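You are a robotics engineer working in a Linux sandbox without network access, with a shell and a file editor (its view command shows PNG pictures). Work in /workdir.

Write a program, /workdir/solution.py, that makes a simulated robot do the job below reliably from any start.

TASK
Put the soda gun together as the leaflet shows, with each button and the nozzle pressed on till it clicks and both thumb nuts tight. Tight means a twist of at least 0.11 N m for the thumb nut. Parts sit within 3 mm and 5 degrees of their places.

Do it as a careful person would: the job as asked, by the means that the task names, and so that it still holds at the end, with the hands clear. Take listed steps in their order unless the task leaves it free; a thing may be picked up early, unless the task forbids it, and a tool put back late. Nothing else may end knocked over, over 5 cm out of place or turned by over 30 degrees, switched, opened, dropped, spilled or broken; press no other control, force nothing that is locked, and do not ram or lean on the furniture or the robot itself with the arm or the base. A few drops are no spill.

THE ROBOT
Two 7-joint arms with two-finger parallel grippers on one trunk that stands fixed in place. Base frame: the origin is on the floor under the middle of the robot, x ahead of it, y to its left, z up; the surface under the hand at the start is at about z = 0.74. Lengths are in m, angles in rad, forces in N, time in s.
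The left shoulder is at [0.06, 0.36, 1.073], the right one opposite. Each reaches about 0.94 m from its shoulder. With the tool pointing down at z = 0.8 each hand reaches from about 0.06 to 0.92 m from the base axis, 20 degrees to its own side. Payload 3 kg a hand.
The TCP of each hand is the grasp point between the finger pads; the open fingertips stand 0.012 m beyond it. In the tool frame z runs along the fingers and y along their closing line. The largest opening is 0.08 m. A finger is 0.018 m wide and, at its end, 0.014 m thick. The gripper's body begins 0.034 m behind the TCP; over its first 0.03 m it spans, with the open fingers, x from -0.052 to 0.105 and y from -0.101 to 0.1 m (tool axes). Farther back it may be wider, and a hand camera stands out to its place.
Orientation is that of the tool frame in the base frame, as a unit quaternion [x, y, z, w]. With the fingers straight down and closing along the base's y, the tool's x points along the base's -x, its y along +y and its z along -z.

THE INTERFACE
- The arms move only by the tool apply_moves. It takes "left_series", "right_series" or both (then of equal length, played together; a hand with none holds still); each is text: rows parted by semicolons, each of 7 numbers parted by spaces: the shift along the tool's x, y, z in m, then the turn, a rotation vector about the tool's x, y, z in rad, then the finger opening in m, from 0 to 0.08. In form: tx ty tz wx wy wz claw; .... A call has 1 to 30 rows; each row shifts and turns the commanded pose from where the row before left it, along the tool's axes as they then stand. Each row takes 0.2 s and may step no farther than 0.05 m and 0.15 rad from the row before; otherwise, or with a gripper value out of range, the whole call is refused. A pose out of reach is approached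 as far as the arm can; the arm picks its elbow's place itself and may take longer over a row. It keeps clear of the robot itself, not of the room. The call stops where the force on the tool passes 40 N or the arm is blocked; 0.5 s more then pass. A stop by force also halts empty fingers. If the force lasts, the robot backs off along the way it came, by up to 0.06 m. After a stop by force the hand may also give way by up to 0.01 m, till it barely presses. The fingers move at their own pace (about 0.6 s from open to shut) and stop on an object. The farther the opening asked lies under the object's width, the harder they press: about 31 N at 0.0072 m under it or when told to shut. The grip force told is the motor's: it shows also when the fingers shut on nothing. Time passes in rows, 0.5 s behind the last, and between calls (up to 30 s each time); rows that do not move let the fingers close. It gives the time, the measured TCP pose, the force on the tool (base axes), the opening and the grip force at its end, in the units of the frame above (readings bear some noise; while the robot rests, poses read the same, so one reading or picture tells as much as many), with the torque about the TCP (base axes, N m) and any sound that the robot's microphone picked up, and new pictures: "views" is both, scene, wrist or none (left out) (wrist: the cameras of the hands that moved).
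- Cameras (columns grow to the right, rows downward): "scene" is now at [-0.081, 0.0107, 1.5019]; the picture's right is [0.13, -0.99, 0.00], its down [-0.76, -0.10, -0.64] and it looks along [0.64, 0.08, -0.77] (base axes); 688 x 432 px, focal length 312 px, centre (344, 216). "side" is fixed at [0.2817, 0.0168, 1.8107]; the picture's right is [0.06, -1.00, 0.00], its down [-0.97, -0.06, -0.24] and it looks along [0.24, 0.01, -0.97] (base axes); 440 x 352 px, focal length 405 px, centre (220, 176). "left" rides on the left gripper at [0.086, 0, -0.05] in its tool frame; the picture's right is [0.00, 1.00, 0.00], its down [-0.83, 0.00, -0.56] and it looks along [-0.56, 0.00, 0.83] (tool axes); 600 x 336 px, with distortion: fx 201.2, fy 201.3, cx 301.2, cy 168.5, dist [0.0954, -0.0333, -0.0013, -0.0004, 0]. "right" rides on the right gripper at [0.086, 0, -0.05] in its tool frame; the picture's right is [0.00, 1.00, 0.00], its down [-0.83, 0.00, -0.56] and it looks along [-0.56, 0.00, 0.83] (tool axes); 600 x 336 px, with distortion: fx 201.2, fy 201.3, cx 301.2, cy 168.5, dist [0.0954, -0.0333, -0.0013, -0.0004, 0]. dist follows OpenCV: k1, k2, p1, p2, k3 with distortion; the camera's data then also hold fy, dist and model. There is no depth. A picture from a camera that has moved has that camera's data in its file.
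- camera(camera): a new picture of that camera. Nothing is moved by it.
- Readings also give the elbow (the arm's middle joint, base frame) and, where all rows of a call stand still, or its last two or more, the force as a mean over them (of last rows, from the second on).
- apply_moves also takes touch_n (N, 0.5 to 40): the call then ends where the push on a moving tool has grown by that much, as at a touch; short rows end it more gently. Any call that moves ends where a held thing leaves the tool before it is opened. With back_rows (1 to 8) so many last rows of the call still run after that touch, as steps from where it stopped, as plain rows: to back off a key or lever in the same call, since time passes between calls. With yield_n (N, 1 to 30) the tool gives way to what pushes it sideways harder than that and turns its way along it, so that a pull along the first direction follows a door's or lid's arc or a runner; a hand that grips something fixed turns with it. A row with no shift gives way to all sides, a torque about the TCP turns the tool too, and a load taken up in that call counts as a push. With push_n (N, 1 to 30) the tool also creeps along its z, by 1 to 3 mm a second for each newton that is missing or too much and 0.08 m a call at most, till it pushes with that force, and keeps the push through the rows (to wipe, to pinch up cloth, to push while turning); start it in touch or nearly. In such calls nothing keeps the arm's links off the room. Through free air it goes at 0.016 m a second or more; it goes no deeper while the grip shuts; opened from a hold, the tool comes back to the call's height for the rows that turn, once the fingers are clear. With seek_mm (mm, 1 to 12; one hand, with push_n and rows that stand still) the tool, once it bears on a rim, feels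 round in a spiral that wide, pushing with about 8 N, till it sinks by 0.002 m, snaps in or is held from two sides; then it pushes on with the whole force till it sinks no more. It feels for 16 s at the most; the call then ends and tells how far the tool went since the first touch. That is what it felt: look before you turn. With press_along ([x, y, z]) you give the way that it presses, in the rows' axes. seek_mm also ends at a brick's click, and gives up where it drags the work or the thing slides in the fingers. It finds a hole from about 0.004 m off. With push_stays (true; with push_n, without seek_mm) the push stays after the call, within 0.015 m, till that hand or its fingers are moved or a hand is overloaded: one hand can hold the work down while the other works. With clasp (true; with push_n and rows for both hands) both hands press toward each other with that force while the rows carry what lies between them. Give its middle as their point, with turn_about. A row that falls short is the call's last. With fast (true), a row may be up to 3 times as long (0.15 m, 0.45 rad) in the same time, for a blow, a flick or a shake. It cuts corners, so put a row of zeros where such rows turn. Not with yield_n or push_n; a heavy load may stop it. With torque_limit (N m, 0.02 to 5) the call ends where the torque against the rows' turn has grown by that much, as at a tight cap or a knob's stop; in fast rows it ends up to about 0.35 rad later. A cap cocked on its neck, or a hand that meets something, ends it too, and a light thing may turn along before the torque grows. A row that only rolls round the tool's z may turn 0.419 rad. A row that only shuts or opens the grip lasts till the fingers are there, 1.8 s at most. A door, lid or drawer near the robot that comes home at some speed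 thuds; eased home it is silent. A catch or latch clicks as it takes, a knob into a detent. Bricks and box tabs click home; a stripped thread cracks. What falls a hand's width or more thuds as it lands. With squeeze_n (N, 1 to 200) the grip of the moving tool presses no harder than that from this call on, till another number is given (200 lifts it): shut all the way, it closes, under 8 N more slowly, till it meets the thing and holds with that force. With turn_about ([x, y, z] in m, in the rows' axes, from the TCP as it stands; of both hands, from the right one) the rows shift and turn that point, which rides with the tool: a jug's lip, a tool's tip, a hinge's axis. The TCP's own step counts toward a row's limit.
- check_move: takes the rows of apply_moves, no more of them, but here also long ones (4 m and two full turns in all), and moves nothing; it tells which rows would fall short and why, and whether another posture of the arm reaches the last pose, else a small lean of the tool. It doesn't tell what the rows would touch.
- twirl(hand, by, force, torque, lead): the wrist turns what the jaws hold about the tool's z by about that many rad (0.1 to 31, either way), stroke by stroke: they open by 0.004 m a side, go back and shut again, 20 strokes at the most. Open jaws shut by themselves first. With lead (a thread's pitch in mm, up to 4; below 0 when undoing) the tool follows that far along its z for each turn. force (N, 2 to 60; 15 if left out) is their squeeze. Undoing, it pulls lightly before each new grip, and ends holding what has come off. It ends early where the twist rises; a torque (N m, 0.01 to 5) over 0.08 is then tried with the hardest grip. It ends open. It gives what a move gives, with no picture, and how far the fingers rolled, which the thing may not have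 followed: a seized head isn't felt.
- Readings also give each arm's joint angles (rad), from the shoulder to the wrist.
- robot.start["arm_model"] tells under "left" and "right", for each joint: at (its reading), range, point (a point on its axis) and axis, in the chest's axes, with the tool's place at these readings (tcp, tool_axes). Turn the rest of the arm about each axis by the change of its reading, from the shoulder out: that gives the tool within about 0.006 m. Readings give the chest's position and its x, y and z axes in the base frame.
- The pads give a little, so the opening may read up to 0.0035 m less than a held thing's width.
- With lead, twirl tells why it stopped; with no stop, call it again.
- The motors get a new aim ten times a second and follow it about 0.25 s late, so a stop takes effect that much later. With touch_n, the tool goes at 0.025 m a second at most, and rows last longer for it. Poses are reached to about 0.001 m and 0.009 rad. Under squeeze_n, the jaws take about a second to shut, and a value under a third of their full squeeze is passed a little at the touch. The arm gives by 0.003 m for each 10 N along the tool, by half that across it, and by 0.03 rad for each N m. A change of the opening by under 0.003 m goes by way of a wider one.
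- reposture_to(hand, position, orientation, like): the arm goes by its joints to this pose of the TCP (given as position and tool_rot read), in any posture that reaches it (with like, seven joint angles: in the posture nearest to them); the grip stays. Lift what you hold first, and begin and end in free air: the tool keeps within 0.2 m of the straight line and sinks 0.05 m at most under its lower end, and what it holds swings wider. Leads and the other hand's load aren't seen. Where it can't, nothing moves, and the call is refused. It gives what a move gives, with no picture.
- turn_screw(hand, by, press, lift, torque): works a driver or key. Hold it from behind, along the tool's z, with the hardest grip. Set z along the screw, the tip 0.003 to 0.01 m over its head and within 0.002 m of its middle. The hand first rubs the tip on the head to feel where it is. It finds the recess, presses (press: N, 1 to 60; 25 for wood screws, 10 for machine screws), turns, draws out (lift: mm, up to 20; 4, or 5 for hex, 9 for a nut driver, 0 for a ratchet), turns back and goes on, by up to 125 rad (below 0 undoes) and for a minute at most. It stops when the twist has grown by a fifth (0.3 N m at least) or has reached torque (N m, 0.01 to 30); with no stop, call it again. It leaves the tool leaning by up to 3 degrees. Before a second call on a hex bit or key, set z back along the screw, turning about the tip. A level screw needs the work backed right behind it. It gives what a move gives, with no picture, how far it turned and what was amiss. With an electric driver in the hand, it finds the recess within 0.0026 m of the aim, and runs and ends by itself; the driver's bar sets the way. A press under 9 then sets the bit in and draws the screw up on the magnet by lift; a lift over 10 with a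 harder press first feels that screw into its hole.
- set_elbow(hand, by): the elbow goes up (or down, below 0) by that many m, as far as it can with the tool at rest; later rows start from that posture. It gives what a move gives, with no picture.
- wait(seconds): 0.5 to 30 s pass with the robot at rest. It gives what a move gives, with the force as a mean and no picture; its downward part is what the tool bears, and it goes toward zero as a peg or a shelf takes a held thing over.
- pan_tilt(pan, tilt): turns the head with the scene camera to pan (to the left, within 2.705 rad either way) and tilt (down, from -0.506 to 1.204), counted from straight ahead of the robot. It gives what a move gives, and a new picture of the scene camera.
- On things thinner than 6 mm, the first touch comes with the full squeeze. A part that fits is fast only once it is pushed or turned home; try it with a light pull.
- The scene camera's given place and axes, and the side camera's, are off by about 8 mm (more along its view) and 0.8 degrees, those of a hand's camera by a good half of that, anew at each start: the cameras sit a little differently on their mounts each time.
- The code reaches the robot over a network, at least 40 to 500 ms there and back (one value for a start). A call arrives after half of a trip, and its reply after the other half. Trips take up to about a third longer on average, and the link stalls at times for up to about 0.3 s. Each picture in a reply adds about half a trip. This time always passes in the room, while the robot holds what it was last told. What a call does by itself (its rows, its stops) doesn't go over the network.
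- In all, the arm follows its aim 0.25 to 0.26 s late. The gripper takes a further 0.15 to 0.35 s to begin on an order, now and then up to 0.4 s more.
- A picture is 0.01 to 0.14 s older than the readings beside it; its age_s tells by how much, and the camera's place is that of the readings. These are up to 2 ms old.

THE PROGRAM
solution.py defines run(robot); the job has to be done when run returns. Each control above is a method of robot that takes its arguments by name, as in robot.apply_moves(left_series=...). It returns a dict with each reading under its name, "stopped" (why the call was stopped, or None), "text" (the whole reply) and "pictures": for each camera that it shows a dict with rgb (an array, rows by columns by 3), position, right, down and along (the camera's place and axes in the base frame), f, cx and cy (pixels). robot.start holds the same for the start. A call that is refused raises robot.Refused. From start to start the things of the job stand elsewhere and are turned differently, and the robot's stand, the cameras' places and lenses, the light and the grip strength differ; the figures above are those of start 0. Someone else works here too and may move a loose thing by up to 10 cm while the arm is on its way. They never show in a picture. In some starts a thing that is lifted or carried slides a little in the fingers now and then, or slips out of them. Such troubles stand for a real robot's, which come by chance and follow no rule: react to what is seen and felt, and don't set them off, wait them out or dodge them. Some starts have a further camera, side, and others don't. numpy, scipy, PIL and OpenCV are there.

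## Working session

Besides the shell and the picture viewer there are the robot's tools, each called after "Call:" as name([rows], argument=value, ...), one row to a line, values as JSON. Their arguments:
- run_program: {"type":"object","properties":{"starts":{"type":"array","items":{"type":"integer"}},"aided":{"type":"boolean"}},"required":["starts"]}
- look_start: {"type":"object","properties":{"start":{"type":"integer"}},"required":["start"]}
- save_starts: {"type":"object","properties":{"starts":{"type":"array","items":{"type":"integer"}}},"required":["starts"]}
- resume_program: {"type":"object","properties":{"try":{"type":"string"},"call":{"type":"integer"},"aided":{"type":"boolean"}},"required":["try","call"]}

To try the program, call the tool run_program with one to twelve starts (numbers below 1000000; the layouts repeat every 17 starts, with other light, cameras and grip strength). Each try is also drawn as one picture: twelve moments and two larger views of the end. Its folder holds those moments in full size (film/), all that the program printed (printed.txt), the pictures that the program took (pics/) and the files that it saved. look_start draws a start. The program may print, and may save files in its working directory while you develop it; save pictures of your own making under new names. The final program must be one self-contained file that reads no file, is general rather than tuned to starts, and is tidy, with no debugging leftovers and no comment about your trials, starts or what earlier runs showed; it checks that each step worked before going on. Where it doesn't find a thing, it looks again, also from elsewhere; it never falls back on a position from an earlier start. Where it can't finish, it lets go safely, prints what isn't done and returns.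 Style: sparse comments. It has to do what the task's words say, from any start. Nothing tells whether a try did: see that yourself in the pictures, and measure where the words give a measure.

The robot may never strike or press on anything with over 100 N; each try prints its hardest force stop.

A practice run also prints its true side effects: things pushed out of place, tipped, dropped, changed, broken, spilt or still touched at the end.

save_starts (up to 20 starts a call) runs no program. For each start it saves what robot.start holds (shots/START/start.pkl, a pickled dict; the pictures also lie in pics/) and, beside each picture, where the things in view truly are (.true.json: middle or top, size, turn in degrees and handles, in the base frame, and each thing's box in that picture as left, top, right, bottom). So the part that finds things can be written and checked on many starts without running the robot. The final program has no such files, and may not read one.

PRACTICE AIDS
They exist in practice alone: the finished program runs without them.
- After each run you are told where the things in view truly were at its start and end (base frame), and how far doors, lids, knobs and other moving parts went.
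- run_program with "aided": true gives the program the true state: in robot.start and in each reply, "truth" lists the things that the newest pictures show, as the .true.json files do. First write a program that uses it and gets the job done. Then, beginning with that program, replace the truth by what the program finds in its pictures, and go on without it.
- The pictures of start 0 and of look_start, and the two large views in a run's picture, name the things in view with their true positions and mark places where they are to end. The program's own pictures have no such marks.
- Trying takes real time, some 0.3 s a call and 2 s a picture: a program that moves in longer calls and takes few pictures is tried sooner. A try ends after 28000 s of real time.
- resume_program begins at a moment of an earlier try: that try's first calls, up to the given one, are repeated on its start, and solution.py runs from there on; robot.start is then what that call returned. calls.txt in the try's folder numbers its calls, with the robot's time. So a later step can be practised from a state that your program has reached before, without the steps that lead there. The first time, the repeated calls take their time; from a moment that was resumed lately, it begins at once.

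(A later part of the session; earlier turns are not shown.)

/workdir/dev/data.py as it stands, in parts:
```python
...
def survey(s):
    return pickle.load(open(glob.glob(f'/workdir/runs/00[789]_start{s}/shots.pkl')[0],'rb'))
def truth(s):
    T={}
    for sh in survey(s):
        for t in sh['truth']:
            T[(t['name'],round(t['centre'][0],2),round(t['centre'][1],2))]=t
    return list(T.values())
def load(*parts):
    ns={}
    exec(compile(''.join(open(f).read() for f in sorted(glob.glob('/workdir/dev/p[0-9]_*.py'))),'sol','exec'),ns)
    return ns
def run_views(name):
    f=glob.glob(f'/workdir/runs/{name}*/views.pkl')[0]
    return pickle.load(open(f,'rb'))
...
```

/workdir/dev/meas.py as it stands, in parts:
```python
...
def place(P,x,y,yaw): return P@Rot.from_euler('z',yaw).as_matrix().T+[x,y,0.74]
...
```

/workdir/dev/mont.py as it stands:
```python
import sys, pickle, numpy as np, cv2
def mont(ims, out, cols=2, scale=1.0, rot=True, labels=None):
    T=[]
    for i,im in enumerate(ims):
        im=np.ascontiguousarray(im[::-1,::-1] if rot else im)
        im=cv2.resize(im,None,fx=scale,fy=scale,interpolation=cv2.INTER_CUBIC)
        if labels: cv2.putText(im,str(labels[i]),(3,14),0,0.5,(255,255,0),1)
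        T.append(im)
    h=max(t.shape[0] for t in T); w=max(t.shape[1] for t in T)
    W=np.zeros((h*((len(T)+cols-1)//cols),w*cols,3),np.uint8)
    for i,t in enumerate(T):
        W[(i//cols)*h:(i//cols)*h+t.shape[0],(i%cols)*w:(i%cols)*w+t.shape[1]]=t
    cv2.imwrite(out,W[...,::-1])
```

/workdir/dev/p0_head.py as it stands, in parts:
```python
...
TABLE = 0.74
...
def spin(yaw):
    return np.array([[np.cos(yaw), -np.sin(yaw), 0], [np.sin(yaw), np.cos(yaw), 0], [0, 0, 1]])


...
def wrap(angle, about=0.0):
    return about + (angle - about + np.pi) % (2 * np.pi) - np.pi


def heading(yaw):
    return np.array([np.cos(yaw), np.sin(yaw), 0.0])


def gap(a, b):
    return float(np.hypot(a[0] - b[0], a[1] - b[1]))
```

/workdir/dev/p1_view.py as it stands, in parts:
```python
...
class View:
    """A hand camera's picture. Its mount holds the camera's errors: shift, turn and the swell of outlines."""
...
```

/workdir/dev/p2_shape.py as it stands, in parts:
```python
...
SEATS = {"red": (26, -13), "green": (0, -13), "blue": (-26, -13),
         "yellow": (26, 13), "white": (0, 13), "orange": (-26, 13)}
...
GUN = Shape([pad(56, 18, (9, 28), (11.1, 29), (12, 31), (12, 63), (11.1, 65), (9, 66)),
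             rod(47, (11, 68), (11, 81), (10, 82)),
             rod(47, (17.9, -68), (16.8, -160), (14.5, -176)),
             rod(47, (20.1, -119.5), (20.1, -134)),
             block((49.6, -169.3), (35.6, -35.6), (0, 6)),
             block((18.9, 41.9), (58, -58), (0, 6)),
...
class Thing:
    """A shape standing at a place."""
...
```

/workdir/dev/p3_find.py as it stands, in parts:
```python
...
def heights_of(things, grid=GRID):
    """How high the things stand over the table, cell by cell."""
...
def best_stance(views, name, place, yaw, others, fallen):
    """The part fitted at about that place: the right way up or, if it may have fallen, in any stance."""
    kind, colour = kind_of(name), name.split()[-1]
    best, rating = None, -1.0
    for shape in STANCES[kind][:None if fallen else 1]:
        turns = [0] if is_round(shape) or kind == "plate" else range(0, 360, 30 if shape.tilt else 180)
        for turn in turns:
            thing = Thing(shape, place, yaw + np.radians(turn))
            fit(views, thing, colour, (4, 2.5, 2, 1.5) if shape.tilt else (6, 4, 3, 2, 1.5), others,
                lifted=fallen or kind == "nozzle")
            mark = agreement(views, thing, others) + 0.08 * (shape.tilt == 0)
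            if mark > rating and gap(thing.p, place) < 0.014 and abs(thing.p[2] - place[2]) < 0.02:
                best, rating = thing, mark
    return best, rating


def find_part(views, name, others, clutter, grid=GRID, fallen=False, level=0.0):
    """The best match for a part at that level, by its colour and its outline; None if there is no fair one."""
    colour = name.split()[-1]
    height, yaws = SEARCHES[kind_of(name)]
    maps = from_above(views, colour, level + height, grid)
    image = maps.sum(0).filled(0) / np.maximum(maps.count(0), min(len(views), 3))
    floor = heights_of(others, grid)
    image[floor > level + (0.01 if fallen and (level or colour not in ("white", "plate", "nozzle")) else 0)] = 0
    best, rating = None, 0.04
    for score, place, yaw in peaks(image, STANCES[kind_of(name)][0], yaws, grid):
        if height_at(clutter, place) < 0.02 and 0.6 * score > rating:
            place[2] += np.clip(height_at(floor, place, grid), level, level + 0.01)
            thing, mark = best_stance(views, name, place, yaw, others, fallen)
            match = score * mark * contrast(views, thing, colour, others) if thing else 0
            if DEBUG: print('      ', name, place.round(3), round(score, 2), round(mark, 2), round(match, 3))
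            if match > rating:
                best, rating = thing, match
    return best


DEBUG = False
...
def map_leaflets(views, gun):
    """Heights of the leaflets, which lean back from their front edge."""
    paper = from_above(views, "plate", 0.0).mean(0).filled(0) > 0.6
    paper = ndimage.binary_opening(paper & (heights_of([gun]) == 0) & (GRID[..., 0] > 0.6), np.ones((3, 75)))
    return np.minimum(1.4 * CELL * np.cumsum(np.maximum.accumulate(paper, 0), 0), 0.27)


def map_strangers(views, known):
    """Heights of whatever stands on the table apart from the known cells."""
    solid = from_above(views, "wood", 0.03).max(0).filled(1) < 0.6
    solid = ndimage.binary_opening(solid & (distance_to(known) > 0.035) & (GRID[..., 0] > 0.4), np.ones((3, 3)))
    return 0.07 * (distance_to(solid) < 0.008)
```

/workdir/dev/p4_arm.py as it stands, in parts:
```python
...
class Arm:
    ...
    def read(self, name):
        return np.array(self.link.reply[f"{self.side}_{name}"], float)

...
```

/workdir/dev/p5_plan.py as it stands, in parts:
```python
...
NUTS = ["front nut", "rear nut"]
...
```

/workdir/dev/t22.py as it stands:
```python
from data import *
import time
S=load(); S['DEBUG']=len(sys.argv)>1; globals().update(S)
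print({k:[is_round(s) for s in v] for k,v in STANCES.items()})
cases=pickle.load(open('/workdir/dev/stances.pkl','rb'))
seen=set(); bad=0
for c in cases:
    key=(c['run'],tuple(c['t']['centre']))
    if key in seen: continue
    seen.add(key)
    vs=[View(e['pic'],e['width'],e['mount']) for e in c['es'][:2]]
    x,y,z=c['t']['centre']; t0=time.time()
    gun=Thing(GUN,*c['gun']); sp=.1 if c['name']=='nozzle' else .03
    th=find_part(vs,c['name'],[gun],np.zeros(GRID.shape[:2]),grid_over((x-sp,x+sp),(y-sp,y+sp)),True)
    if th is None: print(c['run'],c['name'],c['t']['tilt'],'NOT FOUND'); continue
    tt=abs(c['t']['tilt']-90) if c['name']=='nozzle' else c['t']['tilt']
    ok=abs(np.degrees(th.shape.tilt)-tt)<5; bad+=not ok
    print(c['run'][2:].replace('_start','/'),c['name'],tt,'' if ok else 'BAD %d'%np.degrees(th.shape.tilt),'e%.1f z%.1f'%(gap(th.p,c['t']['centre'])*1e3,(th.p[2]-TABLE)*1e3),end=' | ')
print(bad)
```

```bash
cd /workdir && python3 - <<'E'
def sub(path, old, new):
    s=open(path).read(); assert s.count(old)==1,(path,old[:40],s.count(old)); open(path,'w').write(s.replace(old,new))
sub('dev/p3_find.py','''            thing = Thing(shape, place, yaw + np.radians(turn))
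''','''            thing = Thing(shape, place, yaw + np.radians(turn))
            thing.p -= heading(thing.yaw) * (0.003 if shape.tilt and len(turns) > 1 else 0) * -1
''')
sub('dev/p3_find.py','''lifted=fallen or kind == "nozzle")''','''lifted=kind == "nozzle" or place[2] > TABLE + 0.05)''')
E
cd dev && python3 t22.py | tr '|' '\n' | grep -v '5/.* 0  e' | tr '\n' '|'
cat > t23.py <<'E'
from data import *
import time
S=load(); S['DEBUG']=len(sys.argv)>1; globals().update(S)
runs=['016_start%d'%s for s in (17,20,22,27,29,31)]+['015_start%d'%s for s in (18,25)]
for r in (sys.argv[1:] or runs):
    D=run_views(r)
    views=[View(e['pic'],e['width'],D['mounts'][e['side']]) for e in D['views'][:16]]
    gun=Thing(GUN,*D['gun']); clutter=map_leaflets(views,gun)
    T=[t for e in D['views'][:16] for t in e['truth']]
    things=[gun]; out=[]
    for name in ('nozzle','plate',*SEATS,*NUTS):
        th=find_part(views,name,things,clutter)
        tn={'plate':'button plate','nozzle':'nozzle'}.get(name,'thumb nut' if 'nut' in name else name+' button')
        if th is None: out.append(name+' NONE'); continue
        things.append(th)
        out.append('%s %.1f'%(name[:4],min(gap(t['centre'],th.p) for t in T if t['name']==tn)*1e3)+(' z%.1f y%.0f'%((th.p[2]-TABLE)*1e3,np.degrees(wrap(th.yaw))) if name=='nozzle' else ''))
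    print(r,out)
E
python3 t23.py; python3 t23.py 016_start20
```

```text
{'button': [np.True_, False, np.True_], 'nut': [np.True_, False, False, np.True_], 'plate': [False], 'nozzle': [False, np.True_, np.True_]}|6/17 white 95  e3.7 z0.0 | 6/17 orange 95  e2.7 z-0.0 | 6/17 front nut 90  e4.7 z-0.0 | 6/17 rear nut 90  e5.8 z-0.0 | 6/20 yellow 180  e0.9 z0.0 | 6/20 white 180  e1.1 z-0.0 | 6/20 orange 0  e1.2 z-0.0 | 6/20 front nut 180  e0.1 z0.0 | 6/20 rear nut 64  e5.4 z0.0 | 6/22 red 95  e4.6 z-0.0 | 6/22 green 180  e1.3 z0.0 | 6/22 blue 180  e1.8 z0.0 | 6/22 yellow 95  e2.8 z0.0 | 6/22 white 95  e17.0 z0.0 | 6/22 orange 95  e4.4 z-0.0 | 6/22 front nut 180  e1.3 z0.0 | 6/22 rear nut 62  e4.8 z0.0 | 6/27 red 95  e2.8 z-0.0 | 6/27 green 95  e4.8 z-0.0 | 6/27 blue 0  e0.8 z0.0 | 6/27 yellow 95  e4.4 z0.0 | 6/27 white 0  e0.3 z0.0 | 6/27 orange 95  e2.7 z-0.0 | 6/27 front nut 62  e4.7 z0.0 | 6/27 rear nut 62  e4.6 z0.0 | 6/29 blue 0  e0.4 z0.0 | 6/29 yellow 95  e3.9 z0.0 | 6/29 white 95  e3.2 z0.0 | 6/29 orange 95  e4.3 z0.0 | 6/29 front nut 64  e4.7 z-0.0 | 6/29 rear nut 180  e0.9 z0.0 | 6/29 nozzle 90  e0.9 z0.0 | 6/31 red 95  e3.5 z6.0 | 6/31 green 180  e0.8 z0.0 | 6/31 blue 95  e3.3 z-0.0 | 6/31 yellow 95  e4.2 z0.0 | 6/31 white 180  e1.2 z0.0 | 6/31 orange 0  e0.6 z-0.0 | 6/31 front nut 62  e3.3 z0.0 | 6/31 rear nut 62  e5.2 z-0.0 | 5/25 front nut 180  e0.6 z0.0 | 5/25 front nut 180  e1.1 z0.0 | 5/25 front nut 180  e1.0 z0.0 | 0|016_start17 ['nozz 0.4 z9.6 y110', 'plat 0.9', 'red 1.5', 'gree 0.9', 'blue 1.0', 'yell 1.2', 'whit 1.3', 'oran 1.2', 'fron 0.7', 'rear 0.9']
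016_start20 ['nozz 1.1 z9.9 y113', 'plat 0.3', 'red 0.6', 'gree 0.7', 'blue 0.5', 'yell 1.8', 'whit 1.6', 'oran 0.3', 'fron 1.2', 'rear 1.4']
016_start22 ['nozz 0.9 z10.8 y85', 'plat 1.5', 'red 0.9', 'gree 1.5', 'blue 1.2', 'yell 2.4', 'whit 1.2', 'oran 0.4', 'fron 0.8', 'rear 1.2']
016_start27 ['nozz 0.2 z10.3 y66', 'plat 0.8', 'red 1.3', 'gree 1.4', 'blue 0.9', 'yell 1.4', 'whit 1.6', 'oran 1.4', 'fron 0.6', 'rear 0.5']
016_start29 ['nozz 0.7 z9.7 y116', 'plat 0.9', 'red 0.7', 'gree 0.7', 'blue 0.6', 'yell 0.8', 'whit 1.8', 'oran 1.4', 'fron 1.4', 'rear 0.1']
016_start31 ['nozz 1.2 z9.6 y117', 'plat 0.5', 'red 0.4', 'gree 0.7', 'blue 1.0', 'yell 1.0', 'whit 1.0', 'oran 0.8', 'fron 0.5', 'rear 0.9']
015_start18 ['nozz 0.1 z9.9 y109', 'plat 1.0', 'red 1.2', 'gree 0.7', 'blue 0.7', 'yell 1.2', 'whit 0.2', 'oran 1.7', 'fron 0.3', 'rear 0.5']
015_start25 ['nozz 1.6 z10.0 y114', 'plat 0.9', 'red 1.4', 'gree 1.0', 'blue 2.0', 'yell 0.8', 'whit 1.6', 'oran 2.8', 'fron 1.0', 'rear 1.3']
       nozzle [0.764 0.242 0.74 ] 0.62 0.73 0.305
       plate [ 0.576 -0.02   0.74 ] 0.69 0.79 0.429
       red [0.846 0.22  0.74 ] 0.49 0.73 0.311
       green [0.576 0.142 0.74 ] 0.59 0.66 0.359
       blue [0.69  0.072 0.74 ] 0.62 0.73 0.384
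       yellow [0.668 0.286 0.74 ] 0.49 0.56 0.23
       white [0.854 0.35  0.74 ] 0.48 0.79 0.357
       orange [0.732 0.15  0.74 ] 0.48 0.49 0.133
       orange [0.684 0.474 0.74 ] 0.25 0.35 0.014
       front nut [ 0.614 -0.306  0.74 ] 0.57 0.67 0.187
       front nut [0.682 0.158 0.74 ] 0.55 0.71 0.194
       front nut [0.674 0.496 0.74 ] 0.46 0.36 0.051
       rear nut [ 0.614 -0.306  0.74 ] 0.57 0.67 0.187
       rear nut [0.674 0.496 0.74 ] 0.46 0.36 0.051
016_start20 ['nozz 1.1 z9.9 y113', 'plat 0.3', 'red 0.6', 'gree 0.7', 'blue 0.5', 'yell 1.8', 'whit 1.6', 'oran 0.3', 'fron 1.2', 'rear 1.4']
```

```bash
cd /workdir && python3 - <<'E'
def sub(path, old, new):
    s=open(path).read(); assert s.count(old)==1,(path,old[:40],s.count(old)); open(path,'w').write(s.replace(old,new))
sub('dev/p3_find.py','''            thing.p -= heading(thing.yaw) * (0.003 if shape.tilt and len(turns) > 1 else 0) * -1
''','''            thing.p -= spin(thing.yaw) @ (np.vstack(shape.solids).mean(0) * [1, 1, 0])
''')
sub('dev/p3_find.py',"""            if DEBUG: print('      ', name, place.round(3), round(score, 2), round(mark, 2), round(match, 3))
""","""            if DEBUG: DEBUG(name, place, score, mark, match)
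""")
E
cd dev; python3 t22.py | tr '|' '\n' | grep 'BAD\|NOT'; sed -n 1,25p t11.py; python3 -c "
import pickle; g=pickle.load(open('guns.pkl','rb')); print(type(g), list(g)[:20], g[17])
from data import *
s=survey(17); print(len(s), s[0].keys())"
```

```text
from data import *
import time
S=load(); globals().update(S)
G=pickle.load(open('dev/guns.pkl','rb')); ims=[]; out={}
for s in range(17,34):
    p,yaw,M=G[s]; T=truth(s); gun=Thing(GUN,p,yaw)
    Vs=[View(sh['pic'],.08,M[sh['side']]) for sh in survey(s)]
    P={}; cl=map_leaflets(Vs,gun)
    for n in ('nozzle','plate',*SEATS,*NUTS):
        t=find_part(Vs,n.split()[-1],[gun,*P.values()],cl)
        if t: P[n]=t
    cl=np.maximum(cl,map_strangers(Vs,np.maximum(cl,heights_of([gun,*P.values()]))>0))
    e=[round(min(gap(t.p,q['centre']) for q in T if n.split()[-1] in q['name'] and 'dasher' not in q['name'])*1e3) for n,t in P.items()]
    print(s,len(e),max(e),end='; ')
    out[s]=(gun.p,gun.yaw,{n:(t.p,t.yaw) for n,t in P.items()},cl)
    im=np.dstack([np.sqrt(cl/.27)*255,np.sqrt(heights_of([gun,*P.values()])/.09)*255,cl*0]).astype(np.uint8)
    ims.append(im)
pickle.dump(out,open('dev/scenes.pkl','wb'))
mont(ims,'v/a.png',5,.42,labels=list(range(17,34)))
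<class 'dict'> [17, 18, 19, 20, 21, 22, 23, 24, 25, 26, 27, 28, 29, 30, 31, 32, 33] (array([0.68105606, 0.02045196, 0.7403266 ]), np.float64(1.569658269428043), {'left': array([-0.00032581, -0.00069794, -0.00407134, -0.00449696, -0.0024961 ,
        0.00512711, -0.05460358]), 'right': array([ 0.00055725, -0.00169603,  0.00851814, -0.00342447,  0.0006355 ,
       -0.00539454,  0.051075  ])})
8 dict_keys(['side', 'pic', 'width', 'truth'])
```

```bash
cd /workdir/dev && cat > t24.py <<'E'
from data import *
S=load(); L=[]; S['DEBUG']=lambda *a:L.append(a); globals().update(S)
G=pickle.load(open('guns.pkl','rb')); out={}
for s in range(17,34):
    p,yaw,M=G[s]; T=truth(s); gun=Thing(GUN,p,yaw)
    Vs=[View(sh['pic'],.08,M[sh['side']]) for sh in survey(s)]
    P={}; cl=map_leaflets(Vs,gun); L.clear()
    for n in ('nozzle','plate',*SEATS,*NUTS):
        t=find_part(Vs,n,[gun,*P.values()],cl)
        if t: P[n]=t
    def err(n,p): return min([gap(p,q['centre']) for q in T if n.split()[-1] in q['name'] and 'dasher' not in q['name'] and 'rest' not in q['name']]+[9])
    tr=sorted((round(float(m),3),n) for n,pl,sc,mk,m in L if err(n,pl)<.015); fa=sorted((round(float(m),3),n,pl[:2].round(2).tolist()) for n,pl,sc,mk,m in L if err(n,pl)>=.015)
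    cl=np.maximum(cl,map_strangers(Vs,np.maximum(cl,heights_of([gun,*P.values()]))>0))
    print(s,len(P),round(max(err(n,t.p) for n,t in P.items())*1e3),tr[:2],fa[-1:],'noz',round(np.degrees(wrap(P['nozzle'].yaw))),round((P['nozzle'].p[2]-TABLE)*1e3,1))
    out[s]=(gun.p,gun.yaw,{n:(t.p,t.yaw) for n,t in P.items()},cl)
pickle.dump(out,open('scenes.pkl','wb'))
E
python3 t24.py
```

```text
17 10 4 [(0.165, 'orange'), (0.185, 'front nut')] [(0.061, 'rear nut', [0.57, 0.5])] noz 110 10.4
18 10 3 [(0.124, 'orange'), (0.194, 'rear nut')] [(0.042, 'rear nut', [0.62, 0.34])] noz 109 10.4
19 10 3 [(0.086, 'green'), (0.122, 'orange')] [(0.08, 'rear nut', [0.62, 0.5])] noz 99 10.8
20 10 5 [(0.127, 'orange'), (0.132, 'red')] [(0.062, 'rear nut', [0.67, 0.5])] noz 113 10.9
21 10 5 [(0.074, 'orange'), (0.142, 'front nut')] [(0.057, 'rear nut', [0.62, 0.39])] noz 93 8.8
22 10 3 [(0.091, 'orange'), (0.187, 'red')] [(0.038, 'red', [0.57, 0.56])] noz 85 9.7
23 10 2 [(0.132, 'orange'), (0.148, 'red')] [(0.056, 'rear nut', [0.52, 0.45])] noz 60 9.8
24 10 3 [(0.101, 'orange'), (0.18, 'front nut')] [(0.038, 'yellow', [0.57, 0.35])] noz 128 9.0
25 10 4 [(0.103, 'orange'), (0.217, 'blue')] [(0.047, 'rear nut', [0.57, 0.4])] noz 114 9.2
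26 10 7 [(0.114, 'orange'), (0.119, 'front nut')] [(0.039, 'rear nut', [0.63, 0.34])] noz 94 8.5
27 10 3 [(0.166, 'orange'), (0.182, 'front nut')] [(0.064, 'rear nut', [0.52, 0.45])] noz 66 10.4
28 10 3 [(0.133, 'orange'), (0.177, 'blue')] [(0.085, 'rear nut', [0.62, 0.5])] noz 54 9.5
29 10 6 [(0.117, 'orange'), (0.136, 'red')] [(0.029, 'red', [0.58, 0.46])] noz 115 8.4
30 9 3 [(0.035, 'orange'), (0.201, 'red')] [(0.045, 'rear nut', [0.62, 0.34])] noz 110 9.1
31 10 3 [(0.137, 'front nut'), (0.137, 'rear nut')] [(0.057, 'rear nut', [0.57, 0.49])] noz 116 9.8
32 10 3 [(0.162, 'orange'), (0.245, 'front nut')] [(0.043, 'rear nut', [0.57, 0.39])] noz 105 9.3
33 10 3 [(0.139, 'orange'), (0.198, 'front nut')] [(0.05, 'rear nut', [0.57, 0.4])] noz 99 9.8
```

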